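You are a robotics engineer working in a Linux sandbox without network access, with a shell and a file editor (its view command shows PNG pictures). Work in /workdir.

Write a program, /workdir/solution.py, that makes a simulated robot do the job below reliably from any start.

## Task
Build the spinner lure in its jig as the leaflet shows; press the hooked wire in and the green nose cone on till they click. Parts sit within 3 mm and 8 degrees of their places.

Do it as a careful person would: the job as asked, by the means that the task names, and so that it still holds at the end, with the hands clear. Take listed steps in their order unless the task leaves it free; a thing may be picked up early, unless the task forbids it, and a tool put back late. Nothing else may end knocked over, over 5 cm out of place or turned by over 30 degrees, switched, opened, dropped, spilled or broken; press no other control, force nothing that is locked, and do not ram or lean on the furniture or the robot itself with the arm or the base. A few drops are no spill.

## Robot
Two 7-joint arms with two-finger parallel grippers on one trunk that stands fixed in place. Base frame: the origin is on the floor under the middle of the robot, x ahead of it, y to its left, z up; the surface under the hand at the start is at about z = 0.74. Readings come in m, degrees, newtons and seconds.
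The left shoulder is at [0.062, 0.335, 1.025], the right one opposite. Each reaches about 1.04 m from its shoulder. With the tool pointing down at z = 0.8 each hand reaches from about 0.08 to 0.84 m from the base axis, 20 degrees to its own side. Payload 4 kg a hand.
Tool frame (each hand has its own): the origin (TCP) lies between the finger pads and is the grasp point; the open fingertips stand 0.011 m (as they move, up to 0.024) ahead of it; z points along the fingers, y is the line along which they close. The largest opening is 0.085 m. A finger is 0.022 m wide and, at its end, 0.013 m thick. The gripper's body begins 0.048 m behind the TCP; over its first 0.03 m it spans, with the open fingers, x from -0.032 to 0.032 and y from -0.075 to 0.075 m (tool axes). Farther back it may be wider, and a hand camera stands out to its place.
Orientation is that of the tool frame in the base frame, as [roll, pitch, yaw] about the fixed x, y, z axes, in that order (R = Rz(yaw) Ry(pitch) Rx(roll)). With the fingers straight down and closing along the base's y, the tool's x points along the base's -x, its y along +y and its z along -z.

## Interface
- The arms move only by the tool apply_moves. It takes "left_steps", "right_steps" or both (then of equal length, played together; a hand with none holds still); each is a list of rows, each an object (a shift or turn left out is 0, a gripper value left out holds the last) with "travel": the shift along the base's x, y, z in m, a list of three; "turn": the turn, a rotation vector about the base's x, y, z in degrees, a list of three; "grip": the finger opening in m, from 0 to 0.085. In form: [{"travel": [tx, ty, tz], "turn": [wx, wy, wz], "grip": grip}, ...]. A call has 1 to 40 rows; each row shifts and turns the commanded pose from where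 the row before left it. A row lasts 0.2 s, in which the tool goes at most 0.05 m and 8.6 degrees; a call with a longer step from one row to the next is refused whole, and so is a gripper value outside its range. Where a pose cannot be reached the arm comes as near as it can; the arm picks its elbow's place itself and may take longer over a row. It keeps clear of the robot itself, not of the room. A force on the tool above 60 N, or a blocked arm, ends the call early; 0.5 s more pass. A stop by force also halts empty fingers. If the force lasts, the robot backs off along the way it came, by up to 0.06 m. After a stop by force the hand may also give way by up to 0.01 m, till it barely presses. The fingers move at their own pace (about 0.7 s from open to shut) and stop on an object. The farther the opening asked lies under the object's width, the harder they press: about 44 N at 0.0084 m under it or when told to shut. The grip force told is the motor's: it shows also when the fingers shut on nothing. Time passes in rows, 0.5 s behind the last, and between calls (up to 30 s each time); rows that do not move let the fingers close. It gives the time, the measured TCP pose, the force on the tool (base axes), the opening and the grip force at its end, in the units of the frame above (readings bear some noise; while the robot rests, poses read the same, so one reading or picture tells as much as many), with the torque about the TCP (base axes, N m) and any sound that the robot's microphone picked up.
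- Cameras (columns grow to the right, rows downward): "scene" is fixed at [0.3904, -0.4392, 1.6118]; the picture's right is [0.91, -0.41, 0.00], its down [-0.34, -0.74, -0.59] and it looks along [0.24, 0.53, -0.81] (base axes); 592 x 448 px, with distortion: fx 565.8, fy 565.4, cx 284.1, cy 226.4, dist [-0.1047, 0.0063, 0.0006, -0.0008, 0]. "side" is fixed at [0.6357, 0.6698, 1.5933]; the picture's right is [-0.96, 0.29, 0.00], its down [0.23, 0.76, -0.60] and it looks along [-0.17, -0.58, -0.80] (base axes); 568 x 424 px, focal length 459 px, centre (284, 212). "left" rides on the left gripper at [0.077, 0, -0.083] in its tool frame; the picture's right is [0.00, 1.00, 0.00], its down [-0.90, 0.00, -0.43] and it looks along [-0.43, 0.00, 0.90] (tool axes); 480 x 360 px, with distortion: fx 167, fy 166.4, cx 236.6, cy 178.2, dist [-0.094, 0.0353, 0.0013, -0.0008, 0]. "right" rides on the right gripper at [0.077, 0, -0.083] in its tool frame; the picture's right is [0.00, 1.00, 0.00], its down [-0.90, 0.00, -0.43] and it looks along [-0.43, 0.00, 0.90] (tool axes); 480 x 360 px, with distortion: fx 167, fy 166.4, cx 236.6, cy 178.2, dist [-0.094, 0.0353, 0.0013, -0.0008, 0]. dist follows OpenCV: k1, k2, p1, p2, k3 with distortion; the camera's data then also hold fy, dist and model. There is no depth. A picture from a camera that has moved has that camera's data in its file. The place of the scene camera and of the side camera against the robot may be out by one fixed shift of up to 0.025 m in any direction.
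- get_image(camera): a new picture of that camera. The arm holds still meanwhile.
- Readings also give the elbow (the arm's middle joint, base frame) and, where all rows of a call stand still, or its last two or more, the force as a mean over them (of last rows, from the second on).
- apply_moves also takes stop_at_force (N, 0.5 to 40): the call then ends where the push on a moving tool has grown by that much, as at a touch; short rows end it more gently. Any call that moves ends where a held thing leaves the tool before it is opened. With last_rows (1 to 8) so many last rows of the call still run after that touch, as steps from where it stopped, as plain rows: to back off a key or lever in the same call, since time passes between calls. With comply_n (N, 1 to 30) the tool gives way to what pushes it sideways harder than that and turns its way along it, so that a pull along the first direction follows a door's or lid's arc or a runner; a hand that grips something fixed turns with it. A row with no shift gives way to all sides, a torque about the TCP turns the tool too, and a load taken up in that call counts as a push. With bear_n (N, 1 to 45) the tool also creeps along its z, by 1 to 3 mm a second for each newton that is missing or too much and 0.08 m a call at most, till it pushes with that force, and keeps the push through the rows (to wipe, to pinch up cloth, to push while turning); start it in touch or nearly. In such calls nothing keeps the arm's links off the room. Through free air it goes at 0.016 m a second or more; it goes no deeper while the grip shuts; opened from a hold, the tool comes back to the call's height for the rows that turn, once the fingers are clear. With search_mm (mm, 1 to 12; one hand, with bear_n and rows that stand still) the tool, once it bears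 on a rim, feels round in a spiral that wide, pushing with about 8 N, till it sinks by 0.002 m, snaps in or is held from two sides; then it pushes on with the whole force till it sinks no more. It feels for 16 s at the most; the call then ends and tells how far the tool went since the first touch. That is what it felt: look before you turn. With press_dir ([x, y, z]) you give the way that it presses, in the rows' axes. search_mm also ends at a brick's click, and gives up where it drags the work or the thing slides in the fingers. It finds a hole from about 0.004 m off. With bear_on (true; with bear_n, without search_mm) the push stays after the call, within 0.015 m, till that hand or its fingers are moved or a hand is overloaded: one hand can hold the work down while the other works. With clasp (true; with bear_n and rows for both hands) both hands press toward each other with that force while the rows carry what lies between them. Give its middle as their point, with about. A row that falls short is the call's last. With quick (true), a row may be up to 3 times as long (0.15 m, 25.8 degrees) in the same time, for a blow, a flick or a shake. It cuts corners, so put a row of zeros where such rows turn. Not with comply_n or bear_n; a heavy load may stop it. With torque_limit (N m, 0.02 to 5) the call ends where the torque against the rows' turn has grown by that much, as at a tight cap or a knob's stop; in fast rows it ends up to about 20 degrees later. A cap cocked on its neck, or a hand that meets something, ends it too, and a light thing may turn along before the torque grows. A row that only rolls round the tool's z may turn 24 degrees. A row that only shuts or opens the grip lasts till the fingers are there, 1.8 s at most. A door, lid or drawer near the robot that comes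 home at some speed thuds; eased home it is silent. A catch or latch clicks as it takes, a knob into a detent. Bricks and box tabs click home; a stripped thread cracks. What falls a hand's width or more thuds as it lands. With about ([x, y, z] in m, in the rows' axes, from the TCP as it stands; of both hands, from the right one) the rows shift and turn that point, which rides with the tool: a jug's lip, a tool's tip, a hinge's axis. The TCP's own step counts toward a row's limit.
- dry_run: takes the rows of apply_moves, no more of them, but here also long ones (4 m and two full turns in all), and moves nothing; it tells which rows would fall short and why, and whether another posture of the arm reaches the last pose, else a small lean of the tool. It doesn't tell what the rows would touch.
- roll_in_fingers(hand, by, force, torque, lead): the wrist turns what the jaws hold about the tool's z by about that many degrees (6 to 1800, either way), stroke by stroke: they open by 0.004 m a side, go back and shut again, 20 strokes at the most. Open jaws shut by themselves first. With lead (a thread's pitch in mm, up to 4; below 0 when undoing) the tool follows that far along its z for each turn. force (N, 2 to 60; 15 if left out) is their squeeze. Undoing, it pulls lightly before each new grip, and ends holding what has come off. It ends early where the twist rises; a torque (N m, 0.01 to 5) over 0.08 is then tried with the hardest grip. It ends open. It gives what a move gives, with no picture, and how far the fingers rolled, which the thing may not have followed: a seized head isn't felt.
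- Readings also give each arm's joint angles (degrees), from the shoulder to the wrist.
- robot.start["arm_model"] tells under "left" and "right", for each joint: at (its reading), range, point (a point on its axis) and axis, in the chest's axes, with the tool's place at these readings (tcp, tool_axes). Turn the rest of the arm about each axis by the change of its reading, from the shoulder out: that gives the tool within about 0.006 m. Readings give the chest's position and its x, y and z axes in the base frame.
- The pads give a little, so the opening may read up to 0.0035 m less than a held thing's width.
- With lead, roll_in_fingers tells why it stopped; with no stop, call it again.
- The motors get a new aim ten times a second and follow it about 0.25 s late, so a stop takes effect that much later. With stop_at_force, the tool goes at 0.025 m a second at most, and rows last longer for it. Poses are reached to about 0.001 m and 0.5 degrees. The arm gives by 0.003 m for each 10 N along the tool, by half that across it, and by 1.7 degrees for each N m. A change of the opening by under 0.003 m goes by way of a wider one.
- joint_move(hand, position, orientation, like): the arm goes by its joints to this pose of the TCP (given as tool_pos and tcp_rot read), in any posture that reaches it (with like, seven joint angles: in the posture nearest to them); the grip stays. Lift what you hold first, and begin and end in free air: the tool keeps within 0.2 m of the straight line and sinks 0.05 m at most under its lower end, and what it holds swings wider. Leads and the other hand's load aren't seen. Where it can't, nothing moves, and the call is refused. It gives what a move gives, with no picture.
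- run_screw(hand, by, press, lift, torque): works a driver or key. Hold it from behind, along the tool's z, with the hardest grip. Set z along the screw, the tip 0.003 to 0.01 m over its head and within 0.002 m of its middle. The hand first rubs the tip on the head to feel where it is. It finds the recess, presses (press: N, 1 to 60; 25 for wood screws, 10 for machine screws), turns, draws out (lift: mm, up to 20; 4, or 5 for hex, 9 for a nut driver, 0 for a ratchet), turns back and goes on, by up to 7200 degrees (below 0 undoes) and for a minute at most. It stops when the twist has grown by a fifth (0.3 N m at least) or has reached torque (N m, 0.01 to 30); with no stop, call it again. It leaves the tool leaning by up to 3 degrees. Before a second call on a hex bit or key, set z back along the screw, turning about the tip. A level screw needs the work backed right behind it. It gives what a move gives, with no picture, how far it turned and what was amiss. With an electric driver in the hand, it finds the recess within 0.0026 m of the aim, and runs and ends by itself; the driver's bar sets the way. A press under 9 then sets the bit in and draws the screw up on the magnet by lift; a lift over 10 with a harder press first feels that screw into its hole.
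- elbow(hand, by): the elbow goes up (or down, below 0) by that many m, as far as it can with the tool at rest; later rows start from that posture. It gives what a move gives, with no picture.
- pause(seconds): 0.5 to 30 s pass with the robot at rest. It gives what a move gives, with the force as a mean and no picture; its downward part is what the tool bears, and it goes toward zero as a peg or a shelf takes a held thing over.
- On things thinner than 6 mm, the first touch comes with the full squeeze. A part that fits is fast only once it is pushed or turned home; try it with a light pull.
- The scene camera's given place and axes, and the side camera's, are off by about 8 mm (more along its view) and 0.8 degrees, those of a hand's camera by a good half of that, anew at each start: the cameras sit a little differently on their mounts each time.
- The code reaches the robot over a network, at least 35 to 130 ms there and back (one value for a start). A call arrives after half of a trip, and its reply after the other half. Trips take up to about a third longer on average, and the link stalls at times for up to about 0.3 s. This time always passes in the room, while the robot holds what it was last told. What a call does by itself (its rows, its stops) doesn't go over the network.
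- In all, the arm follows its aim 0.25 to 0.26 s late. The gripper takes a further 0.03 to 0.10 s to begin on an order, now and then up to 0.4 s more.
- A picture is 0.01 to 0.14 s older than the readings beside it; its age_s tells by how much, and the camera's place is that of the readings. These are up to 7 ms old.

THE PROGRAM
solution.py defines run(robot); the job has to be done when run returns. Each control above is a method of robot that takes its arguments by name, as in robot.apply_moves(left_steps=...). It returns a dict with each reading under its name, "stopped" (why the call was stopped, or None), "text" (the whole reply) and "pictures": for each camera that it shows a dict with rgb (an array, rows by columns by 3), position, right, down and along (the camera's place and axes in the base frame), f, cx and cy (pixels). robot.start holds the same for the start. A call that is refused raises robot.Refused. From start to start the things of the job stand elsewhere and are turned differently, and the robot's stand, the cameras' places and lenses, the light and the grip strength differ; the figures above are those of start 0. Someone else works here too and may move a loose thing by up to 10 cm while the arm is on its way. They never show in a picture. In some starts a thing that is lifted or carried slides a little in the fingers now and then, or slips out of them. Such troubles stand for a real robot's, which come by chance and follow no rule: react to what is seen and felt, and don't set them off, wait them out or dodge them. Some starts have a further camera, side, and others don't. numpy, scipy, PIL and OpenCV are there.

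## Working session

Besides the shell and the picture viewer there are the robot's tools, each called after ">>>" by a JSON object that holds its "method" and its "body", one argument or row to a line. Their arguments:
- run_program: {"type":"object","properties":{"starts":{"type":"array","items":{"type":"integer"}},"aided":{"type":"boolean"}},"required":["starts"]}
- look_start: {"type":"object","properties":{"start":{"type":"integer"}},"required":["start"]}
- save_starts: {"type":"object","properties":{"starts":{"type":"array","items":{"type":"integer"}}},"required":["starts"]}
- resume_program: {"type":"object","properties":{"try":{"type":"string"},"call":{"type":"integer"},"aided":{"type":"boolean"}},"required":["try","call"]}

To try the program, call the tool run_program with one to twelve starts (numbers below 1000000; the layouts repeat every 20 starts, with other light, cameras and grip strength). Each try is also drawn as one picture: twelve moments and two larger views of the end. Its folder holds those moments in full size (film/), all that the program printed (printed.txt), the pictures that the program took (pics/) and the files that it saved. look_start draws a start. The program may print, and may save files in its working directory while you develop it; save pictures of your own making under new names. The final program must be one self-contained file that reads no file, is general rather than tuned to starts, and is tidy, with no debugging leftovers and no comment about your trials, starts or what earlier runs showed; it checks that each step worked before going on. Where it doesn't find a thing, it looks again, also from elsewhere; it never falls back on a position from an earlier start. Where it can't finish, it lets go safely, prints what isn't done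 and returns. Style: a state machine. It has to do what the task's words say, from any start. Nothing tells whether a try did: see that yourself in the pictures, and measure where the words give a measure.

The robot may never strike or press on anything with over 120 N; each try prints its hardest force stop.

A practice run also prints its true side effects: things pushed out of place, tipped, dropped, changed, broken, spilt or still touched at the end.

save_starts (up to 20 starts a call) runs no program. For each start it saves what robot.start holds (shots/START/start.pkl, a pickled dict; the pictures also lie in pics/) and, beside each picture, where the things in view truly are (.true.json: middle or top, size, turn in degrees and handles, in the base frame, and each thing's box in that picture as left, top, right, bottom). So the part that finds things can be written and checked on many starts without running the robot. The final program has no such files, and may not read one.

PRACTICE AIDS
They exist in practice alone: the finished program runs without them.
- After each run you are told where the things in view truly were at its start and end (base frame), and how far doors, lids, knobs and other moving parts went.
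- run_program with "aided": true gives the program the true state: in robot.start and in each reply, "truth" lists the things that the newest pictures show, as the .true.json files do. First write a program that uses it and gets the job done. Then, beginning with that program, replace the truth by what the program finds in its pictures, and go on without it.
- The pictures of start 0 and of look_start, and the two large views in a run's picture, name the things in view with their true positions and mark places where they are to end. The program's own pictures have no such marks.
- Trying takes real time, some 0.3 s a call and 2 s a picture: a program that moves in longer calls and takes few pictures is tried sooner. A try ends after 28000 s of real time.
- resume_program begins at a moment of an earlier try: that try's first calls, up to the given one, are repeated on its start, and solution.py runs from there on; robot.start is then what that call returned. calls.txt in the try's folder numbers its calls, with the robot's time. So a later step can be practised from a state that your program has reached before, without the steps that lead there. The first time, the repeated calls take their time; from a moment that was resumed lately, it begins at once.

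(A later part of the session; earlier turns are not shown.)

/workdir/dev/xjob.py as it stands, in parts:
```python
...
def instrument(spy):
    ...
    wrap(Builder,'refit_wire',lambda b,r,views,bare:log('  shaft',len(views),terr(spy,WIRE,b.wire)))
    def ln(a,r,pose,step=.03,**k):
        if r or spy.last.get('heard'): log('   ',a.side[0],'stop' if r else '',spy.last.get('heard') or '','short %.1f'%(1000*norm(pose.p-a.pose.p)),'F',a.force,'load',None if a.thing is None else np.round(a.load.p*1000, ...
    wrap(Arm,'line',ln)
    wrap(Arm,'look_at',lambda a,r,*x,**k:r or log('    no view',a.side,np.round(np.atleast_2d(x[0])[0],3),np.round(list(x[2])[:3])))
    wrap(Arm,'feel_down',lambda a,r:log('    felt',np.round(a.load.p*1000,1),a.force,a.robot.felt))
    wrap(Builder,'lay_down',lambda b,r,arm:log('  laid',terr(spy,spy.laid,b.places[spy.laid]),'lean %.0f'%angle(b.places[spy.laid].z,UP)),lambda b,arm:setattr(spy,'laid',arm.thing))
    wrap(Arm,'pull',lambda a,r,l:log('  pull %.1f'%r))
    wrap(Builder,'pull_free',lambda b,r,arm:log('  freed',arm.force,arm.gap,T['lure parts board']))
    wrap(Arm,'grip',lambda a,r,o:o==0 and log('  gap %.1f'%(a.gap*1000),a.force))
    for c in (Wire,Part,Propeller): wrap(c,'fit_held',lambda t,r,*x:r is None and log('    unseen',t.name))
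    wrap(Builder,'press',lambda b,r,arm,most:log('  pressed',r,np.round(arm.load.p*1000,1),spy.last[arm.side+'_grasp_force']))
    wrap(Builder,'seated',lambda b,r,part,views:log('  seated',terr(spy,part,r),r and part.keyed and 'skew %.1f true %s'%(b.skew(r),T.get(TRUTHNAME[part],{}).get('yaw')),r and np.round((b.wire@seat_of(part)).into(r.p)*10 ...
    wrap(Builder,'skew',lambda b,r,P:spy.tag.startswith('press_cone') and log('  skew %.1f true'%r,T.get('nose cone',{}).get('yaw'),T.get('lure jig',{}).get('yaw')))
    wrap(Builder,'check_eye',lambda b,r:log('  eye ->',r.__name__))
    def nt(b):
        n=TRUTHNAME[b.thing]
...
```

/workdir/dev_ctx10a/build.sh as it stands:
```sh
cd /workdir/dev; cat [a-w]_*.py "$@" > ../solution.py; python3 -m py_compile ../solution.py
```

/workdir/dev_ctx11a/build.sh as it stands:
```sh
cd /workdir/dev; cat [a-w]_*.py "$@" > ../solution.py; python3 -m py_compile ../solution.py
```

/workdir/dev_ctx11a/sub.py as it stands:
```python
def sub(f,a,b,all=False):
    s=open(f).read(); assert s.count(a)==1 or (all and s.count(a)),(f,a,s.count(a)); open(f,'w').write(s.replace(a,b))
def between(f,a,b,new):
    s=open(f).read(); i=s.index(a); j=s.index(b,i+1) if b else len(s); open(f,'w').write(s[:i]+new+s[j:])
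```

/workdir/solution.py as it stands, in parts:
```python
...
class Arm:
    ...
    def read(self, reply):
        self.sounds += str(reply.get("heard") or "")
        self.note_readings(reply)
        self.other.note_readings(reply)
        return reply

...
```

>>> {"method": "run_program", "body": {
  "starts": [185,191,195,192,181,179],
  "aided": true
}}

```text
start 185: the program ran to its end; ended at 852 s after 500 calls; force stops 0; side effects: none; picture: runs/044_start185/film.png
truly, at the start (base frame, m): lure skirt middle [0.312, 0.182, 0.762], turned -126.0 degrees; brass lure body middle [0.536, -0.003, 0.754], turned 161.0 degrees; red bead middle [0.562, 0.155, 0.747], turned -139.0 degrees; lure propeller middle [0.453, 0.021, 0.747], turned 157.0 degrees; yellow bead middle [0.338, 0.395, 0.746], turned -105.0 degrees; hooked wire middle [0.515, 0.374, 0.743], turned 85.0 degrees; nose cone middle [0.378, 0.081, 0.763], turned -142.0 degrees; lure jig middle [0.41, -0.165, 0.766], turned -90.0 degrees; lure parts board middle [0.42, 0.195, 0.761], turned -90.0 degrees; lure leaflet middle [0.738, 0.035, 0.873], turned -78.0 degrees
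truly, at the end (base frame, m): lure skirt middle [0.411, -0.151, 0.837], turned -40.0 degrees; brass lure body middle [0.41, -0.152, 0.864], turned 174.0 degrees; red bead middle [0.41, -0.151, 0.885], turned -165.0 degrees; lure propeller middle [0.411, -0.151, 0.9], turned -88.0 degrees; yellow bead middle [0.411, -0.152, 0.913], turned -76.0 degrees; hooked wire middle [0.411, -0.162, 0.843], turned -89.0 degrees; nose cone middle [0.411, -0.151, 0.935], turned -90.0 degrees; blue beaded hook middle [0.412, -0.476, 0.756], turned -96.0 degrees; yellow beaded hook middle [0.327, -0.458, 0.756], turned -82.0 degrees; red beaded hook middle [0.509, -0.462, 0.756], turned -76.0 degrees; yellow rig braid middle [0.34, -0.563, 0.75]; blue rig braid middle [0.42, -0.578, 0.75]; rig parts board middle [0.42, -0.575, 0.747], turned -90.0 degrees; red rig braid middle [0.508, -0.569, 0.75]; yellow lead weight middle [0.346, -0.647, 0.757], turned -104.0 degrees; lure jig middle [0.411, -0.164, 0.766], turned -89.0 degrees
The hooked wire is in place.
Setback: the orange skirt has left the left hand.
The orange skirt is in place.
The brass body is in place.
The red bead is in place.
The propeller is in place.
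The yellow bead is in place.
The nose cone is in place.
The lure is built.

start 191: the program ran to its end; ended at 883 s after 506 calls; force stops 0; side effects: none; picture: runs/044_start191/film.png
truly, at the start (base frame, m): lure skirt middle [0.593, 0.202, 0.753], turned -178.0 degrees; brass lure body middle [0.28, 0.266, 0.754], turned 154.0 degrees; red bead middle [0.351, 0.178, 0.757], turned 11.0 degrees; lure propeller middle [0.52, 0.124, 0.756], turned 168.0 degrees; yellow bead middle [0.522, -0.028, 0.748], turned 69.0 degrees; hooked wire middle [0.408, -0.016, 0.748], turned 111.0 degrees; nose cone middle [0.391, 0.055, 0.763], turned 36.0 degrees; lure jig middle [0.41, -0.215, 0.766], turned -90.0 degrees; lure parts board middle [0.42, 0.145, 0.761], turned -90.0 degrees; lure leaflet middle [0.758, 0.029, 0.873], turned -79.0 degrees
truly, at the end (base frame, m): lure skirt middle [0.411, -0.202, 0.837], turned 62.0 degrees; brass lure body middle [0.41, -0.202, 0.864], turned -122.0 degrees; red bead middle [0.411, -0.202, 0.885], turned -171.0 degrees; lure propeller middle [0.411, -0.202, 0.9], turned 91.0 degrees; yellow bead middle [0.41, -0.202, 0.913], turned 77.0 degrees; hooked wire middle [0.41, -0.213, 0.843], turned -91.0 degrees; nose cone middle [0.411, -0.202, 0.935], turned 86.0 degrees; blue beaded hook middle [0.412, -0.526, 0.756], turned -96.0 degrees; yellow beaded hook middle [0.327, -0.508, 0.756], turned -82.0 degrees; red beaded hook middle [0.509, -0.512, 0.756], turned -76.0 degrees; yellow rig braid middle [0.341, -0.613, 0.75]; blue rig braid middle [0.421, -0.628, 0.75]; rig parts board middle [0.42, -0.625, 0.747], turned -90.0 degrees; yellow lead weight middle [0.346, -0.697, 0.757], turned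 -104.0 degrees; lure jig middle [0.41, -0.215, 0.766], turned -90.0 degrees; blue lead weight middle [0.42, -0.722, 0.757], turned -80.0 degrees
The hooked wire is in place.
The orange skirt is in place.
Setback: the brass body has left the left hand.
The brass body is in place.
Setback: the red bead has left the left hand.
The red bead is in place.
The propeller is in place.
The yellow bead is in place.
The nose cone is in place.
The lure is built.

start 195: the program ran to its end; ended at 1069 s after 643 calls; force stops 0; side effects: none; picture: runs/044_start195/film.png
truly, at the start (base frame, m): lure skirt middle [0.504, -0.063, 0.753], turned 113.0 degrees; brass lure body middle [0.415, 0.037, 0.763], turned -32.0 degrees; red bead middle [0.276, 0.08, 0.756], turned -148.0 degrees; lure propeller middle [0.477, 0.123, 0.747], turned 55.0 degrees; yellow bead middle [0.23, 0.24, 0.755], turned -81.0 degrees; hooked wire middle [0.432, 0.279, 0.747], turned -38.0 degrees; nose cone middle [0.487, 0.045, 0.754], turned 42.0 degrees; lure leaflet middle [0.648, -0.096, 0.873], turned -88.0 degrees; lure jig middle [0.36, -0.265, 0.766], turned -90.0 degrees; lure parts board middle [0.33, 0.105, 0.761], turned -90.0 degrees
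truly, at the end (base frame, m): lure skirt middle [0.361, -0.252, 0.837], turned 97.0 degrees; brass lure body middle [0.36, -0.252, 0.864], turned -4.0 degrees; red bead middle [0.36, -0.252, 0.885], turned -87.0 degrees; lure propeller middle [0.36, -0.251, 0.9], turned 93.0 degrees; yellow bead middle [0.36, -0.252, 0.913], turned -15.0 degrees; hooked wire middle [0.36, -0.263, 0.843], turned -91.0 degrees; nose cone middle [0.361, -0.252, 0.935], turned -86.0 degrees; blue beaded hook middle [0.363, -0.576, 0.756], turned -96.0 degrees; red beaded hook middle [0.459, -0.562, 0.756], turned -76.0 degrees; yellow beaded hook middle [0.277, -0.558, 0.756], turned -82.0 degrees; blue rig braid middle [0.371, -0.678, 0.75]; rig parts board middle [0.37, -0.675, 0.747], turned -90.0 degrees; red rig braid middle [0.458, -0.669, 0.75]; yellow rig braid middle [0.291, -0.663, 0.75]; yellow lead weight middle [0.296, -0.747, 0.757], turned -104.0 degrees; lure jig middle [0.36, -0.265, 0.766], turned -90.0 degrees
Setback: the hooked wire has left the left hand.
The hooked wire is in place.
Setback: the orange skirt has left the left hand.
The orange skirt is in place.
The brass body is in place.
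The red bead is in place.
The propeller is in place.
Setback: the left hand has no proper hold of the yellow bead.
The yellow bead is in place.
Setback: the nose cone has left the left hand.
Setback: the nose cone has left the left hand.
The nose cone is in place.
The lure is built.

start 192: the program ran to its end; ended at 712 s after 441 calls; force stops 0; side effects: none; picture: runs/044_start192/film.png
truly, at the start (base frame, m): lure skirt middle [0.392, 0.151, 0.762], turned 139.0 degrees; brass lure body middle [0.502, -0.063, 0.754], turned -162.0 degrees; red bead middle [0.424, -0.057, 0.756], turned 144.0 degrees; lure propeller middle [0.435, 0.273, 0.747], turned 164.0 degrees; yellow bead middle [0.506, 0.236, 0.746], turned 113.0 degrees; hooked wire middle [0.277, 0.207, 0.75], turned -100.0 degrees; nose cone middle [0.5, 0.028, 0.754], turned -94.0 degrees; lure jig middle [0.36, -0.265, 0.766], turned -90.0 degrees; lure leaflet middle [0.705, -0.032, 0.873], turned -76.0 degrees; lure parts board middle [0.356, 0.07, 0.761], turned -92.0 degrees; red beaded hook middle [0.459, -0.562, 0.756], turned -76.0 degrees
truly, at the end (base frame, m): lure skirt middle [0.36, -0.251, 0.837], turned 173.0 degrees; brass lure body middle [0.361, -0.252, 0.864], turned -146.0 degrees; red bead middle [0.361, -0.252, 0.885], turned 160.0 degrees; lure propeller middle [0.361, -0.252, 0.9], turned -89.0 degrees; yellow bead middle [0.361, -0.252, 0.913], turned 113.0 degrees; hooked wire middle [0.36, -0.262, 0.843], turned -90.0 degrees; nose cone middle [0.36, -0.251, 0.935], turned -89.0 degrees; blue beaded hook middle [0.363, -0.576, 0.756], turned -96.0 degrees; red beaded hook middle [0.459, -0.562, 0.756], turned -76.0 degrees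; yellow beaded hook middle [0.277, -0.558, 0.756], turned -82.0 degrees; blue rig braid middle [0.371, -0.678, 0.75]; rig parts board middle [0.37, -0.675, 0.747], turned -90.0 degrees; red rig braid middle [0.458, -0.669, 0.75]; yellow rig braid middle [0.291, -0.663, 0.75]; yellow lead weight middle [0.296, -0.747, 0.757], turned -104.0 degrees; lure jig middle [0.36, -0.264, 0.766], turned -90.0 degrees
The hooked wire is in place.
Setback: the orange skirt no longer lies where it was seen.
The orange skirt is in place.
The brass body is in place.
The red bead is in place.
The propeller is in place.
The yellow bead is in place.
The nose cone is in place.
The lure is built.

start 181: the program ran to its end; ended at 693 s after 427 calls; force stops 0; side effects: none; picture: runs/044_start181/film.png
truly, at the start (base frame, m): lure skirt middle [0.314, 0.326, 0.762], turned -31.0 degrees; brass lure body middle [0.374, 0.26, 0.763], turned 177.0 degrees; red bead middle [0.5, 0.006, 0.747], turned 163.0 degrees; lure propeller middle [0.362, 0.011, 0.747], turned -167.0 degrees; yellow bead middle [0.49, 0.275, 0.746], turned 77.0 degrees; hooked wire middle [0.592, 0.219, 0.743], turned -100.0 degrees; nose cone middle [0.3, 0.251, 0.763], turned 173.0 degrees; lure jig middle [0.36, -0.165, 0.766], turned -90.0 degrees; lure parts board middle [0.332, 0.212, 0.761], turned -83.0 degrees; lure leaflet middle [0.709, -0.085, 0.873], turned -93.0 degrees
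truly, at the end (base frame, m): lure skirt middle [0.361, -0.152, 0.837], turned 11.0 degrees; brass lure body middle [0.361, -0.151, 0.864], turned -167.0 degrees; red bead middle [0.361, -0.152, 0.885], turned 178.0 degrees; lure propeller middle [0.361, -0.152, 0.9], turned -87.0 degrees; yellow bead middle [0.36, -0.151, 0.913], turned 78.0 degrees; hooked wire middle [0.36, -0.163, 0.843], turned -90.0 degrees; nose cone middle [0.36, -0.152, 0.935], turned -90.0 degrees; blue beaded hook middle [0.362, -0.476, 0.756], turned -96.0 degrees; red beaded hook middle [0.459, -0.462, 0.756], turned -76.0 degrees; yellow beaded hook middle [0.277, -0.458, 0.756], turned -82.0 degrees; blue rig braid middle [0.37, -0.578, 0.75]; rig parts board middle [0.37, -0.575, 0.747], turned -90.0 degrees; yellow rig braid middle [0.29, -0.563, 0.75]; yellow lead weight middle [0.296, -0.647, 0.757], turned -104.0 degrees; lure jig middle [0.36, -0.165, 0.766], turned -90.0 degrees; red lead weight middle [0.46, -0.657, 0.757], turned -95.0 degrees
The hooked wire is in place.
The orange skirt is in place.
The brass body is in place.
The red bead is in place.
The propeller is in place.
The yellow bead is in place.
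The nose cone is in place.
The lure is built.

start 179: the program ran to its end; ended at 672 s after 425 calls; force stops 0; side effects: none; picture: runs/044_start179/film.png
truly, at the start (base frame, m): lure skirt middle [0.404, -0.03, 0.753], turned 84.0 degrees; brass lure body middle [0.489, 0.201, 0.763], turned 36.0 degrees; red bead middle [0.554, 0.159, 0.747], turned 45.0 degrees; lure propeller middle [0.624, 0.205, 0.747], turned -1.0 degrees; yellow bead middle [0.425, 0.021, 0.755], turned -152.0 degrees; hooked wire middle [0.315, 0.063, 0.749], turned 164.0 degrees; nose cone middle [0.256, 0.078, 0.754], turned 146.0 degrees; lure jig middle [0.41, -0.215, 0.766], turned -90.0 degrees; lure parts board middle [0.42, 0.145, 0.761], turned -90.0 degrees; lure leaflet middle [0.765, -0.039, 0.873], turned -95.0 degrees; red beaded hook middle [0.509, -0.512, 0.756], turned -76.0 degrees; blue beaded hook middle [0.412, -0.526, 0.756], turned -96.0 degrees; yellow beaded hook middle [0.327, -0.508, 0.756], turned -82.0 degrees
truly, at the end (base frame, m): lure skirt middle [0.41, -0.202, 0.837], turned 101.0 degrees; brass lure body middle [0.41, -0.201, 0.864], turned 17.0 degrees; red bead middle [0.41, -0.202, 0.885], turned 55.0 degrees; lure propeller middle [0.41, -0.201, 0.9], turned -92.0 degrees; yellow bead middle [0.41, -0.201, 0.913], turned -121.0 degrees; hooked wire middle [0.41, -0.212, 0.843], turned -90.0 degrees; nose cone middle [0.41, -0.201, 0.935], turned -91.0 degrees; blue beaded hook middle [0.412, -0.526, 0.756], turned -96.0 degrees; yellow beaded hook middle [0.327, -0.508, 0.756], turned -82.0 degrees; red beaded hook middle [0.509, -0.512, 0.756], turned -76.0 degrees; yellow rig braid middle [0.341,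 -0.613, 0.75]; blue rig braid middle [0.421, -0.628, 0.75]; rig parts board middle [0.42, -0.625, 0.747], turned -90.0 degrees; yellow lead weight middle [0.346, -0.697, 0.757], turned -104.0 degrees; lure jig middle [0.41, -0.214, 0.766], turned -90.0 degrees; lure parts board middle [0.42, 0.145, 0.761], turned -90.0 degrees
The hooked wire is in place.
The orange skirt is in place.
The brass body is in place.
The red bead is in place.
The propeller is in place.
The yellow bead is in place.
The nose cone is in place.
The lure is built.
```

```bash
cd /workdir/runs; W=130 sh ../dev/odd.sh 044_start*; cat ../dev/odd.sh; grep -h "  pull" 044_start*/log.txt | awk '{printf "%s ",$2}'
```

```text
== 044_start179
search:red bead c191 p39 t331
== 044_start181
calibrate_hands:hooked wire c8 p4 t20
    no view left [0.335 0.133 0.749] [-25 -37 -13]
slide_down:orange skirt c145 p26 t288
    l stop  short 8.8 F [-0.1 -1.6  0.2] load [ 359.  -151.3  847.3] 
straighten:nose cone c408 p73 t663
== 044_start185
thread:orange skirt c115 p24 t232
  !! the orange skirt has left the left hand
check:orange skirt c125 p24 t250
    unseen orange skirt
  seated None None None
    unseen orange skirt
  seated None None None
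search:orange skirt c143 p31 t278
set_aside:propeller c310 p61 t560
straighten:nose cone c485 p91 t825
== 044_start191
slide_down:orange skirt c151 p27 t289
    l stop  short 15.3 F [0.2 0.4 0.3] load [ 410.6 -201.6  854.2] 
pick:brass body c168 p31 t324
    l stop  short 22.9 F [-0.1 -0.6  0.3] load [279.4 266.4 792.6] in row 2 (left hand): the held thing left the tool; the command
  !! the brass body has left the left hand
search:brass body c193 p35 t375
    no view left [0.279 0.266 0.74 ] [-20 -45   5]
check:brass body c243 p43 t478
    unseen brass body
  seated None None None
pick:red bead c261 p50 t505
  !! the red bead has left the left hand
== 044_start192
set_aside:orange skirt c109 p23 t213
    unseen orange skirt
  !! the orange skirt no longer lies where it was seen
set_aside:orange skirt c119 p26 t246
check:brass body c231 p41 t411
    unseen brass body
  seated None None None
== 044_start195
pick:hooked wire c34 p14 t72
  !! the hooked wire has left the left hand
search:hooked wire c52 p17 t118
pick:orange skirt c139 p31 t269
  !! the orange skirt has left the left hand
search:orange skirt c161 p34 t313
slide_down:orange skirt c210 p43 t395
    l stop  short 23.0 F [-0.9  1.4 -0.6] load [ 360.8 -251.9  861.7] 
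    l stop  short 20.0 F [-0.8  0.7  0.2] load [ 360.5 -252.3  858.7] 
pick:yellow bead c366 p73 t624
  !! the left hand has no proper hold of the yellow bead
search:yellow bead c388 p76 t664
    no view left [0.229 0.241 0.74 ] [-20 -45   5]
thread:nose cone c460 p89 t777
  !! the nose cone has left the left hand
check:nose cone c471 p89 t799
    unseen nose cone
  seated None None None
    unseen nose cone
  seated None None None
search:nose cone c485 p96 t820
thread:nose cone c515 p102 t878
  !! the nose cone has left the left hand
check:nose cone c526 p102 t897
    unseen nose cone
  seated None None None
    unseen nose cone
  seated None None None
search:nose cone c540 p109 t918
set_aside:nose cone c559 p117 t951
    l stop  short 1.0 F [-0.7 -0.3  1.4] load [330.6 144.9 761.9] 
    l stop  short 0.9 F [ 0.8  0.6 -0.1] load [330.4 144.8 761.9] 
# prints the unusual lines of logs
for d in "$@"; do echo "== $d"; awk '/^[a-z]/{st=$0; shown=0; if($0~/^(search|set_aside|straighten|tamp|give_up|END|Trace)/){print; shown=1}; next} /!!| stop |no view|unseen|REFUSED|None$|Error/{if(!shown){print st; shown=1}; print}' $d/log.txt | sed 's/ cpu[0-9]*//; s/{.*//' | cut -c1-${W:-130}; done
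-0.6 0.2 -0.2 0.2 -0.1 -0.1 1.1 -0.0 0.3 0.1 -0.1 0.5 -0.1 -0.4 -0.4 -0.5 0.1 -0.4 0.6 -0.2 1.0 -0.3 0.2 -1.2 -0.3 -0.7 -0.7 0.2 0.4 -1.0 0.5 -0.0 -1.2 -0.1 0.2 0.4 0.7 0.3 -0.3 -0.7 -0.5 0.1 -0.7 0.4 -0.0 -0.2 -0.5 0.7 0.4 -0.1 0.1 -1.3 0.5 1.0 2.6 0.1 -0.0 -0.6 -0.5 -0.2 -0.3 0.6 -0.0 0.3 -0.1 -0.0 -0.0 0.4 -0.3 1.1 0.2 0.2 -0.5 0.1 -0.4 -0.7 0.5 1.4 -0.3 -0.2 -0.0 0.8 0.2 0.3 0.3 0.5 0.2 1.2 0.3 0.3 0.1 0.5 0.3 -0.6 -0.0 -0.7 -0.7 -0.9 -0.2 -0.8 0.4 -0.8 -0.3 
```

```bash
cd /workdir/dev; python3 - <<'EOF'
exec(open('/workdir/dev/sub.py').read())
sub('xjob.py',"T['lure parts board']))","T.get('lure parts board')))")
EOF
sh build.sh; wc ../solution.py; python3 -m pyflakes ../solution.py 2>&1 | head; grep -n "truth\|open(\|pickle" ../solution.py; cp ../solution.py /workdir/final_v1.py; cat judge.py
```

```text
  2653  15863 129760 ../solution.py
python3.13: No module named pyflakes
import sys,glob,pickle,os,numpy as np
for d in sorted(glob.glob('/workdir/runs/%s_start*'%sys.argv[1]),key=lambda d:int(d.split('start')[-1])):
    L=open(d+'/log.txt').read().split('\n'); T=[l for l in L if l.startswith('  TRUE')]
    print(os.path.basename(d),len(T),[l for l in L if l.startswith('END')][-1:][0][:24] if any(l.startswith('END') for l in L) else 'no END',sum('!!' in l for l in L))
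```

>>> {"method": "run_program", "body": {
  "starts": [200,201,202,203,204,205,206,207,208,209,210,211]
}}

```text
start 200: the program ran to its end; ended at 761 s after 454 calls; force stops 0; side effects: none; picture: runs/045_start200/film.png
truly, at the start (base frame, m): lure skirt middle [0.514, 0.304, 0.762], turned -109.0 degrees; brass lure body middle [0.547, 0.376, 0.763], turned 143.0 degrees; red bead middle [0.463, 0.431, 0.747], turned 52.0 degrees; lure propeller middle [0.577, 0.426, 0.747], turned -157.0 degrees; yellow bead middle [0.542, 0.058, 0.746], turned -83.0 degrees; hooked wire middle [0.404, 0.323, 0.75], turned 66.0 degrees; nose cone middle [0.669, 0.253, 0.754], turned -156.0 degrees; lure jig middle [0.51, -0.115, 0.766], turned -90.0 degrees; lure parts board middle [0.52, 0.245, 0.761], turned -90.0 degrees
truly, at the end (base frame, m): lure skirt middle [0.51, -0.101, 0.837], turned -107.0 degrees; brass lure body middle [0.51, -0.101, 0.864], turned 102.0 degrees; red bead middle [0.51, -0.101, 0.885], turned 54.0 degrees; lure propeller middle [0.51, -0.101, 0.9], turned 91.0 degrees; yellow bead middle [0.511, -0.101, 0.913], turned -68.0 degrees; hooked wire middle [0.511, -0.112, 0.843], turned -88.0 degrees; nose cone middle [0.51, -0.101, 0.935], turned 89.0 degrees; yellow beaded hook middle [0.427, -0.408, 0.756], turned -82.0 degrees; blue beaded hook middle [0.512, -0.425, 0.756], turned -96.0 degrees; yellow rig braid middle [0.441, -0.513, 0.75]; rig parts board middle [0.52, -0.525, 0.747], turned -90.0 degrees; red beaded hook middle [0.609, -0.412, 0.756], turned -76.0 degrees; yellow lead weight middle [0.446, -0.597, 0.757], turned -104.0 degrees; red rig braid middle [0.608, -0.519, 0.75]; lure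 jig middle [0.511, -0.114, 0.766], turned -89.0 degrees; lure parts board middle [0.52, 0.245, 0.761], turned -90.0 degrees
The hooked wire is in place.
The orange skirt is in place.
The brass body is in place.
The red bead is in place.
The propeller is in place.
The yellow bead is in place.
The nose cone is in place.
The lure is built.

start 201: the program ran to its end; ended at 762 s after 441 calls; force stops 0; side effects: none; picture: runs/045_start201/film.png
truly, at the start (base frame, m): lure skirt middle [0.314, 0.326, 0.762], turned -31.0 degrees; brass lure body middle [0.373, 0.26, 0.763], turned 177.0 degrees; red bead middle [0.5, 0.006, 0.747], turned 163.0 degrees; lure propeller middle [0.362, 0.011, 0.747], turned -167.0 degrees; yellow bead middle [0.49, 0.275, 0.746], turned 77.0 degrees; hooked wire middle [0.592, 0.219, 0.743], turned -100.0 degrees; nose cone middle [0.3, 0.251, 0.763], turned 173.0 degrees; lure jig middle [0.36, -0.165, 0.766], turned -90.0 degrees; lure parts board middle [0.332, 0.212, 0.761], turned -83.0 degrees; lure leaflet middle [0.709, -0.085, 0.873], turned -93.0 degrees
truly, at the end (base frame, m): lure skirt middle [0.361, -0.151, 0.837], turned 15.0 degrees; brass lure body middle [0.361, -0.151, 0.864], turned -165.0 degrees; red bead middle [0.361, -0.151, 0.885], turned 148.0 degrees; lure propeller middle [0.361, -0.151, 0.9], turned -88.0 degrees; yellow bead middle [0.361, -0.151, 0.913], turned 76.0 degrees; hooked wire middle [0.361, -0.162, 0.843], turned -89.0 degrees; nose cone middle [0.361, -0.151, 0.935], turned -88.0 degrees; blue beaded hook middle [0.362, -0.476, 0.756], turned -96.0 degrees; red beaded hook middle [0.459, -0.462, 0.756], turned -76.0 degrees; yellow beaded hook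 middle [0.277, -0.458, 0.756], turned -82.0 degrees; blue rig braid middle [0.371, -0.578, 0.75]; rig parts board middle [0.37, -0.575, 0.747], turned -90.0 degrees; yellow rig braid middle [0.291, -0.563, 0.75]; yellow lead weight middle [0.296, -0.647, 0.757], turned -104.0 degrees; lure jig middle [0.361, -0.164, 0.766], turned -89.0 degrees; red lead weight middle [0.46, -0.657, 0.757], turned -95.0 degrees
The hooked wire is in place.
The orange skirt is in place.
The brass body is in place.
The red bead is in place.
The propeller is in place.
The yellow bead is in place.
The nose cone is in place.
The lure is built.

start 202: the program ran to its end; ended at 712 s after 430 calls; force stops 0; side effects: none; picture: runs/045_start202/film.png
truly, at the start (base frame, m): lure skirt middle [0.405, 0.281, 0.753], turned -21.0 degrees; brass lure body middle [0.463, 0.193, 0.763], turned 112.0 degrees; red bead middle [0.523, 0.246, 0.747], turned -123.0 degrees; lure propeller middle [0.482, 0.122, 0.756], turned 89.0 degrees; yellow bead middle [0.586, -0.055, 0.746], turned 74.0 degrees; hooked wire middle [0.385, 0.015, 0.752], turned -145.0 degrees; nose cone middle [0.271, 0.119, 0.763], turned -86.0 degrees; lure leaflet middle [0.715, -0.009, 0.873], turned -88.0 degrees; lure jig middle [0.41, -0.265, 0.766], turned -90.0 degrees; lure parts board middle [0.374, 0.059, 0.761], turned -90.0 degrees
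truly, at the end (base frame, m): lure skirt middle [0.406, -0.249, 0.837], turned 0.0 degrees; brass lure body middle [0.405, -0.249, 0.864], turned 161.0 degrees; red bead middle [0.405, -0.249, 0.885], turned -118.0 degrees; lure propeller middle [0.405, -0.249, 0.9], turned -88.0 degrees; yellow bead middle [0.405, -0.249, 0.913], turned 4.0 degrees; hooked wire middle [0.406, -0.26, 0.843], turned -86.0 degrees; nose cone middle [0.405, -0.249, 0.936], turned 96.0 degrees; blue beaded hook middle [0.413, -0.576, 0.756], turned -96.0 degrees; yellow beaded hook middle [0.327, -0.558, 0.756], turned -82.0 degrees; red beaded hook middle [0.509, -0.562, 0.756], turned -76.0 degrees; yellow rig braid middle [0.341, -0.663, 0.75]; blue rig braid middle [0.421, -0.678, 0.75]; rig parts board middle [0.42, -0.675, 0.747], turned -90.0 degrees; red rig braid middle [0.508, -0.669, 0.75]; yellow lead weight middle [0.346, -0.747, 0.757], turned -104.0 degrees; lure jig middle [0.406, -0.262, 0.766], turned -86.0 degrees
The hooked wire is in place.
The orange skirt is in place.
The brass body is in place.
The red bead is in place.
The propeller is in place.
Setback: the yellow bead has left the left hand.
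The yellow bead is in place.
The nose cone is in place.
The lure is built.

start 203: the program ran to its end; ended at 683 s after 440 calls; force stops 0; side effects: none; picture: runs/045_start203/film.png
truly, at the start (base frame, m): lure skirt middle [0.538, -0.02, 0.762], turned 43.0 degrees; brass lure body middle [0.378, 0.131, 0.754], turned -48.0 degrees; red bead middle [0.72, 0.135, 0.747], turned 40.0 degrees; lure propeller middle [0.432, 0.183, 0.756], turned -138.0 degrees; yellow bead middle [0.366, 0.083, 0.746], turned -94.0 degrees; hooked wire middle [0.601, -0.049, 0.749], turned 178.0 degrees; nose cone middle [0.36, 0.047, 0.754], turned -117.0 degrees; lure parts board middle [0.529, 0.093, 0.761], turned -88.0 degrees; lure jig middle [0.51, -0.265, 0.766], turned -90.0 degrees
truly, at the end (base frame, m): lure skirt middle [0.51, -0.251, 0.837], turned 51.0 degrees; brass lure body middle [0.511, -0.251, 0.864], turned -3.0 degrees; red bead middle [0.51, -0.252, 0.885], turned 11.0 degrees; lure propeller middle [0.511, -0.251, 0.9], turned -89.0 degrees; yellow bead middle [0.51, -0.252, 0.913], turned -47.0 degrees; hooked wire middle [0.511, -0.262, 0.843], turned -89.0 degrees; nose cone middle [0.51, -0.251, 0.935], turned -90.0 degrees; yellow beaded hook middle [0.427, -0.558, 0.756], turned -82.0 degrees; blue beaded hook middle [0.512, -0.576, 0.756], turned -96.0 degrees; yellow rig braid middle [0.44, -0.663, 0.75]; rig parts board middle [0.52, -0.675, 0.747], turned -90.0 degrees; red beaded hook middle [0.609, -0.562, 0.756], turned -76.0 degrees; yellow lead weight middle [0.446, -0.747, 0.757], turned -104.0 degrees; red rig braid middle [0.608, -0.669, 0.75]; lure jig middle [0.511, -0.264, 0.766], turned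 -89.0 degrees; blue lead weight middle [0.52, -0.772, 0.757], turned -80.0 degrees
The hooked wire is in place.
The orange skirt is in place.
The brass body is in place.
Setback: the left hand has no proper hold of the red bead.
The red bead is in place.
The propeller is in place.
The yellow bead is in place.
The nose cone is in place.
The lure is built.

start 204: the program ran to its end; ended at 701 s after 428 calls; force stops 0; side effects: none; picture: runs/045_start204/film.png
truly, at the start (base frame, m): lure skirt middle [0.568, 0.237, 0.753], turned -2.0 degrees; brass lure body middle [0.364, 0.116, 0.763], turned -128.0 degrees; red bead middle [0.426, 0.162, 0.756], turned 111.0 degrees; lure propeller middle [0.27, 0.312, 0.747], turned 83.0 degrees; yellow bead middle [0.492, 0.082, 0.755], turned -21.0 degrees; hooked wire middle [0.519, 0.322, 0.751], turned -116.0 degrees; nose cone middle [0.62, 0.093, 0.754], turned 43.0 degrees; lure jig middle [0.41, -0.165, 0.766], turned -90.0 degrees; lure parts board middle [0.42, 0.195, 0.761], turned -90.0 degrees; lure leaflet middle [0.798, 0.029, 0.873], turned -87.0 degrees; red beaded hook middle [0.509, -0.462, 0.756], turned -76.0 degrees; blue beaded hook middle [0.412, -0.476, 0.756], turned -96.0 degrees
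truly, at the end (base frame, m): lure skirt middle [0.41, -0.152, 0.837], turned -6.0 degrees; brass lure body middle [0.411, -0.152, 0.864], turned -78.0 degrees; red bead middle [0.41, -0.151, 0.885], turned 132.0 degrees; lure propeller middle [0.411, -0.152, 0.9], turned 92.0 degrees; yellow bead middle [0.411, -0.152, 0.913], turned -139.0 degrees; hooked wire middle [0.41, -0.162, 0.843], turned -91.0 degrees; nose cone middle [0.411, -0.151, 0.935], turned -89.0 degrees; blue beaded hook middle [0.412, -0.476, 0.756], turned -96.0 degrees; yellow beaded hook middle [0.327, -0.458, 0.756], turned -82.0 degrees; red beaded hook middle [0.509, -0.462, 0.756], turned -76.0 degrees; yellow rig braid middle [0.341, -0.563, 0.75]; blue rig braid middle [0.421, -0.578, 0.75]; rig parts board middle [0.42, -0.575, 0.747], turned -90.0 degrees; yellow lead weight middle [0.346, -0.647, 0.757], turned -104.0 degrees; lure jig middle [0.41, -0.164, 0.766], turned -90.0 degrees; lure parts board middle [0.42, 0.195, 0.761], turned -90.0 degrees
The hooked wire is in place.
The orange skirt is in place.
The brass body is in place.
The red bead is in place.
The propeller is in place.
The yellow bead is in place.
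The nose cone is in place.
The lure is built.

start 205: the program ran to its end; ended at 571 s after 226 calls; force stops 0; side effects: none; picture: runs/045_start205/film.png
truly, at the start (base frame, m): lure skirt middle [0.312, 0.182, 0.762], turned -126.0 degrees; brass lure body middle [0.536, -0.003, 0.754], turned 161.0 degrees; red bead middle [0.562, 0.155, 0.747], turned -139.0 degrees; lure propeller middle [0.453, 0.021, 0.747], turned 157.0 degrees; yellow bead middle [0.338, 0.395, 0.746], turned -105.0 degrees; hooked wire middle [0.515, 0.375, 0.743], turned 85.0 degrees; nose cone middle [0.378, 0.081, 0.763], turned -142.0 degrees; lure jig middle [0.41, -0.165, 0.766], turned -90.0 degrees; lure parts board middle [0.42, 0.195, 0.761], turned -90.0 degrees; lure leaflet middle [0.738, 0.035, 0.873], turned -78.0 degrees
truly, at the end (base frame, m): lure skirt middle [0.312, 0.182, 0.762], turned -126.0 degrees; brass lure body middle [0.536, -0.003, 0.754], turned 161.0 degrees; red bead middle [0.562, 0.155, 0.747], turned -139.0 degrees; lure propeller middle [0.453, 0.021, 0.747], turned 157.0 degrees; yellow bead middle [0.338, 0.395, 0.746], turned -105.0 degrees; hooked wire middle [0.515, 0.375, 0.743], turned 85.0 degrees; nose cone middle [0.378, 0.081, 0.763], turned -142.0 degrees; lure parts board middle [0.42, 0.195, 0.761], turned -90.0 degrees; blue beaded hook middle [0.412, -0.476, 0.756], turned -96.0 degrees; yellow beaded hook middle [0.327, -0.458, 0.756], turned -82.0 degrees; red beaded hook middle [0.509, -0.462, 0.756], turned -76.0 degrees; yellow rig braid middle [0.341, -0.563, 0.75]; blue rig braid middle [0.421, -0.578, 0.75]; rig parts board middle [0.42, -0.575, 0.747], turned -90.0 degrees; yellow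 lead weight middle [0.346, -0.647, 0.757], turned -104.0 degrees; blue lead weight middle [0.42, -0.672, 0.757], turned -80.0 degrees
Not done: fitting the hooked wire, fitting the orange skirt, fitting the brass body, fitting the red bead, fitting the propeller, fitting the yellow bead, fitting the nose cone.

start 206: the program ran to its end; ended at 634 s after 416 calls; force stops 0; side effects: none; picture: runs/045_start206/film.png
truly, at the start (base frame, m): lure skirt middle [0.541, 0.057, 0.762], turned 57.0 degrees; brass lure body middle [0.399, -0.001, 0.754], turned -40.0 degrees; red bead middle [0.661, 0.22, 0.747], turned -72.0 degrees; lure propeller middle [0.569, 0.349, 0.747], turned 0.0 degrees; yellow bead middle [0.378, 0.292, 0.746], turned -53.0 degrees; hooked wire middle [0.396, 0.184, 0.749], turned 92.0 degrees; nose cone middle [0.525, 0.183, 0.763], turned 84.0 degrees; lure parts board middle [0.52, 0.145, 0.761], turned -90.0 degrees; lure jig middle [0.51, -0.215, 0.766], turned -90.0 degrees
truly, at the end (base frame, m): lure skirt middle [0.51, -0.202, 0.837], turned 72.0 degrees; brass lure body middle [0.51, -0.202, 0.864], turned 45.0 degrees; red bead middle [0.51, -0.202, 0.885], turned -58.0 degrees; lure propeller middle [0.51, -0.202, 0.9], turned -90.0 degrees; yellow bead middle [0.511, -0.202, 0.913], turned -9.0 degrees; hooked wire middle [0.51, -0.213, 0.843], turned -90.0 degrees; nose cone middle [0.51, -0.202, 0.935], turned 91.0 degrees; yellow beaded hook middle [0.427, -0.508, 0.756], turned -82.0 degrees; blue beaded hook middle [0.512, -0.526, 0.756], turned -96.0 degrees; yellow rig braid middle [0.44, -0.613, 0.75]; blue rig braid middle [0.52, -0.628, 0.75]; rig parts board middle [0.52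, -0.625, 0.747], turned -90.0 degrees; red beaded hook middle [0.609, -0.512, 0.756], turned -76.0 degrees; yellow lead weight middle [0.446, -0.697, 0.757], turned -104.0 degrees; red rig braid middle [0.608, -0.619, 0.75]; lure jig middle [0.51, -0.215, 0.766], turned -90.0 degrees
The hooked wire is in place.
The orange skirt is in place.
The brass body is in place.
The red bead is in place.
The propeller is in place.
The yellow bead is in place.
The nose cone is in place.
The lure is built.

start 207: the program ran to its end; ended at 663 s after 422 calls; force stops 0; side effects: none; picture: runs/045_start207/film.png
truly, at the start (base frame, m): lure skirt middle [0.66, 0.365, 0.753], turned -12.0 degrees; brass lure body middle [0.684, 0.184, 0.754], turned 88.0 degrees; red bead middle [0.504, 0.23, 0.756], turned 83.0 degrees; lure propeller middle [0.525, 0.052, 0.756], turned 43.0 degrees; yellow bead middle [0.488, 0.144, 0.755], turned 120.0 degrees; hooked wire middle [0.495, 0.349, 0.75], turned -174.0 degrees; nose cone middle [0.392, 0.043, 0.754], turned -1.0 degrees; lure jig middle [0.51, -0.165, 0.766], turned -90.0 degrees; lure leaflet middle [0.802, -0.103, 0.873], turned -86.0 degrees; lure parts board middle [0.52, 0.195, 0.761], turned -90.0 degrees
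truly, at the end (base frame, m): lure skirt middle [0.51, -0.151, 0.837], turned -14.0 degrees; brass lure body middle [0.511, -0.151, 0.864], turned 74.0 degrees; red bead middle [0.51, -0.152, 0.885], turned 99.0 degrees; lure propeller middle [0.51, -0.152, 0.9], turned 88.0 degrees; yellow bead middle [0.511, -0.151, 0.913], turned 165.0 degrees; hooked wire middle [0.51, -0.163, 0.843], turned -90.0 degrees; nose cone middle [0.51, -0.151, 0.935], turned 90.0 degrees; yellow beaded hook middle [0.427, -0.458, 0.756], turned -82.0 degrees; blue beaded hook middle [0.512, -0.476, 0.756], turned -96.0 degrees; yellow rig braid middle [0.44, -0.563, 0.75]; blue rig braid middle [0.52, -0.578, 0.75]; rig parts board middle [0.52, -0.575, 0.747], turned -90.0 degrees; red beaded hook middle [0.609, -0.462, 0.756], turned -76.0 degrees; yellow lead weight middle [0.446, -0.647, 0.757], turned -104.0 degrees; red rig braid middle [0.608, -0.569, 0.75]; lure jig middle [0.51, -0.165, 0.766], turned -90.0 degrees
The hooked wire is in place.
The orange skirt is in place.
The brass body is in place.
The red bead is in place.
The propeller is in place.
The yellow bead is in place.
The nose cone is in place.
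The lure is built.

start 208: the program ran to its end; ended at 765 s after 447 calls; force stops 0; side effects: none; picture: runs/045_start208/film.png
truly, at the start (base frame, m): lure skirt middle [0.34, 0.19, 0.753], turned 151.0 degrees; brass lure body middle [0.405, 0.428, 0.754], turned 18.0 degrees; red bead middle [0.616, 0.301, 0.747], turned -142.0 degrees; lure propeller middle [0.353, 0.235, 0.749], turned 14.0 degrees; yellow bead middle [0.45, 0.363, 0.755], turned 30.0 degrees; hooked wire middle [0.35, 0.143, 0.747], turned -26.0 degrees; nose cone middle [0.329, 0.378, 0.754], turned 136.0 degrees; lure jig middle [0.46, -0.115, 0.766], turned -90.0 degrees; lure parts board middle [0.47, 0.245, 0.761], turned -90.0 degrees; lure leaflet middle [0.76, -0.021, 0.873], turned -86.0 degrees
truly, at the end (base frame, m): lure skirt middle [0.461, -0.102, 0.837], turned -134.0 degrees; brass lure body middle [0.461, -0.101, 0.864], turned 16.0 degrees; red bead middle [0.461, -0.101, 0.885], turned -157.0 degrees; lure propeller middle [0.46, -0.102, 0.9], turned 90.0 degrees; yellow bead middle [0.46, -0.102, 0.913], turned 8.0 degrees; hooked wire middle [0.46, -0.113, 0.843], turned -90.0 degrees; nose cone middle [0.46, -0.101, 0.935], turned -85.0 degrees; yellow beaded hook middle [0.377, -0.408, 0.756], turned -82.0 degrees; blue beaded hook middle [0.462, -0.425, 0.756], turned -96.0 degrees; yellow rig braid middle [0.391, -0.513, 0.75]; red beaded hook middle [0.559, -0.412, 0.756], turned -76.0 degrees; rig parts board middle [0.47, -0.525, 0.747], turned -90.0 degrees; yellow lead weight middle [0.396, -0.597, 0.757], turned -104.0 degrees; lure jig middle [0.46, -0.115, 0.766], turned -90.0 degrees; lure parts board middle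 [0.47, 0.245, 0.761], turned -90.0 degrees; blue lead weight middle [0.47, -0.622, 0.757], turned -80.0 degrees
The hooked wire is in place.
The orange skirt is in place.
The brass body is in place.
The red bead is in place.
The propeller is in place.
The yellow bead is in place.
The nose cone is in place.
The lure is built.

start 209: the program ran to its end; ended at 1093 s after 652 calls; force stops 0; side effects: none; picture: runs/045_start209/film.png
truly, at the start (base frame, m): lure skirt middle [0.299, -0.059, 0.758], turned -157.0 degrees; brass lure body middle [0.294, 0.087, 0.754], turned -107.0 degrees; red bead middle [0.391, 0.061, 0.756], turned -81.0 degrees; lure propeller middle [0.41, 0.213, 0.749], turned -102.0 degrees; yellow bead middle [0.552, 0.088, 0.746], turned -175.0 degrees; hooked wire middle [0.334, 0.235, 0.745], turned 171.0 degrees; nose cone middle [0.469, 0.241, 0.754], turned 158.0 degrees; lure jig middle [0.41, -0.315, 0.766], turned -90.0 degrees; lure parts board middle [0.42, 0.045, 0.761], turned -90.0 degrees; lure leaflet middle [0.77, -0.14, 0.873], turned -90.0 degrees
truly, at the end (base frame, m): lure skirt middle [0.412, -0.3, 0.837], turned -72.0 degrees; brass lure body middle [0.411, -0.301, 0.864], turned -32.0 degrees; red bead middle [0.411, -0.3, 0.885], turned -35.0 degrees; lure propeller middle [0.411, -0.3, 0.9], turned 88.0 degrees; yellow bead middle [0.411, -0.3, 0.913], turned 75.0 degrees; hooked wire middle [0.411, -0.311, 0.843], turned -91.0 degrees; nose cone middle [0.411, -0.3, 0.935], turned -85.0 degrees; blue beaded hook middle [0.413, -0.626, 0.756], turned -96.0 degrees; yellow beaded hook middle [0.327, -0.608, 0.756], turned -82.0 degrees; red beaded hook middle [0.509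, -0.612, 0.756], turned -76.0 degrees; yellow rig braid middle [0.341, -0.713, 0.75]; blue rig braid middle [0.421, -0.728, 0.75]; rig parts board middle [0.42, -0.725, 0.747], turned -90.0 degrees; red rig braid middle [0.508, -0.719, 0.75]; yellow lead weight middle [0.346, -0.797, 0.757], turned -104.0 degrees; lure jig middle [0.411, -0.313, 0.766], turned -89.0 degrees
The hooked wire is in place.
The orange skirt is in place.
The brass body is in place.
The red bead is in place.
Setback: the left arm was stopped: stopped (left hand): the held thing left the tool; the commanded pose is now the measured one.
Setback: the left arm was stopped: stopped (left hand): the held thing left the tool; the commanded pose is now the measured one.
The propeller is in place.
Setback: the left arm was stopped: stopped (left hand): the held thing left the tool; the commanded pose is now the measured one.
The yellow bead is in place.
The nose cone is in place.
The lure is built.

start 210: the program ran to its end; ended at 1059 s after 598 calls; force stops 0; side effects: none; picture: runs/045_start210/film.png
truly, at the start (base frame, m): lure skirt middle [0.663, 0.026, 0.753], turned -14.0 degrees; brass lure body middle [0.521, 0.086, 0.763], turned -129.0 degrees; red bead middle [0.368, 0.216, 0.747], turned 113.0 degrees; lure propeller middle [0.47, 0.125, 0.756], turned -8.0 degrees; yellow bead middle [0.623, 0.046, 0.755], turned -93.0 degrees; hooked wire middle [0.676, 0.301, 0.746], turned -34.0 degrees; nose cone middle [0.667, 0.174, 0.754], turned -54.0 degrees; lure jig middle [0.51, -0.215, 0.766], turned -90.0 degrees; lure parts board middle [0.52, 0.145, 0.761], turned -90.0 degrees; lure leaflet middle [0.851, -0.034, 0.873], turned -104.0 degrees
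truly, at the end (base frame, m): lure skirt middle [0.51, -0.202, 0.837], turned -103.0 degrees; brass lure body middle [0.51, -0.202, 0.864], turned 107.0 degrees; red bead middle [0.51, -0.201, 0.885], turned 162.0 degrees; lure propeller middle [0.51, -0.202, 0.9], turned 92.0 degrees; yellow bead middle [0.51, -0.202, 0.913], turned -93.0 degrees; hooked wire middle [0.51, -0.212, 0.843], turned -90.0 degrees; nose cone middle [0.51, -0.201, 0.935], turned -89.0 degrees; yellow beaded hook middle [0.427, -0.508, 0.756], turned -82.0 degrees; blue beaded hook middle [0.512, -0.525, 0.756], turned -96.0 degrees; yellow rig braid middle [0.441, -0.613, 0.75]; blue rig braid middle [0.521, -0.628, 0.75]; rig parts board middle [0.52, -0.625, 0.747], turned -90.0 degrees; red beaded hook middle [0.609, -0.512, 0.756], turned -76.0 degrees; yellow lead weight middle [0.446, -0.697, 0.757], turned -104.0 degrees; red rig braid middle [0.608, -0.619, 0.75]; lure jig middle [0.51, -0.214, 0.766], turned -90.0 degrees
The hooked wire is in place.
The orange skirt is in place.
Setback: the brass body has left the left hand.
Setback: the brass body no longer lies where it was seen.
Setback: the right arm was stopped: stopped (right hand): the held thing left the tool; the commanded pose is now the measured one.
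The brass body is in place.
The red bead is in place.
The propeller is in place.
The yellow bead is in place.
The nose cone is in place.
The lure is built.

start 211: the program ran to its end; ended at 1865 s after 1002 calls; force stops 0; side effects: none; picture: runs/045_start211/film.png
truly, at the start (base frame, m): lure skirt middle [0.593, 0.201, 0.753], turned -179.0 degrees; brass lure body middle [0.28, 0.266, 0.754], turned 154.0 degrees; red bead middle [0.351, 0.178, 0.757], turned 11.0 degrees; lure propeller middle [0.52, 0.124, 0.756], turned 168.0 degrees; yellow bead middle [0.522, -0.028, 0.748], turned 69.0 degrees; hooked wire middle [0.408, -0.016, 0.748], turned 111.0 degrees; nose cone middle [0.391, 0.055, 0.763], turned 36.0 degrees; lure jig middle [0.41, -0.215, 0.766], turned -90.0 degrees; lure parts board middle [0.42, 0.145, 0.761], turned -90.0 degrees; lure leaflet middle [0.758, 0.029, 0.873], turned -79.0 degrees
truly, at the end (base frame, m): lure skirt middle [0.413, -0.199, 0.837], turned 77.0 degrees; brass lure body middle [0.413, -0.199, 0.864], turned -134.0 degrees; red bead middle [0.413, -0.199, 0.885], turned -159.0 degrees; lure propeller middle [0.414, -0.199, 0.9], turned 91.0 degrees; yellow bead middle [0.413, -0.199, 0.913], turned 50.0 degrees; hooked wire middle [0.413, -0.21, 0.843], turned -92.0 degrees; nose cone middle [0.41, -0.192, 0.938], turned 82.0 degrees; blue beaded hook middle [0.412, -0.526, 0.756], turned -96.0 degrees; yellow beaded hook middle [0.327, -0.508, 0.756], turned -82.0 degrees; lure jig middle [0.413, -0.212, 0.766], turned -91.0 degrees; red beaded hook middle [0.509, -0.512, 0.756], turned -76.0 degrees; yellow rig braid middle [0.34, -0.613, 0.75]; blue rig braid middle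 [0.42, -0.628, 0.75]; rig parts board middle [0.42, -0.625, 0.747], turned -90.0 degrees; yellow lead weight middle [0.346, -0.697, 0.757], turned -104.0 degrees; blue lead weight middle [0.42, -0.722, 0.757], turned -80.0 degrees
The hooked wire is in place.
Setback: the left arm was stopped: stopped (left hand): the held thing left the tool; the commanded pose is now the measured one.
Setback: the orange skirt has left the left hand.
The orange skirt is in place.
The brass body is in place.
The red bead is in place.
The propeller is in place.
The yellow bead is in place.
Setback: the nose cone has left the left hand.
Not done: fitting the nose cone.
```

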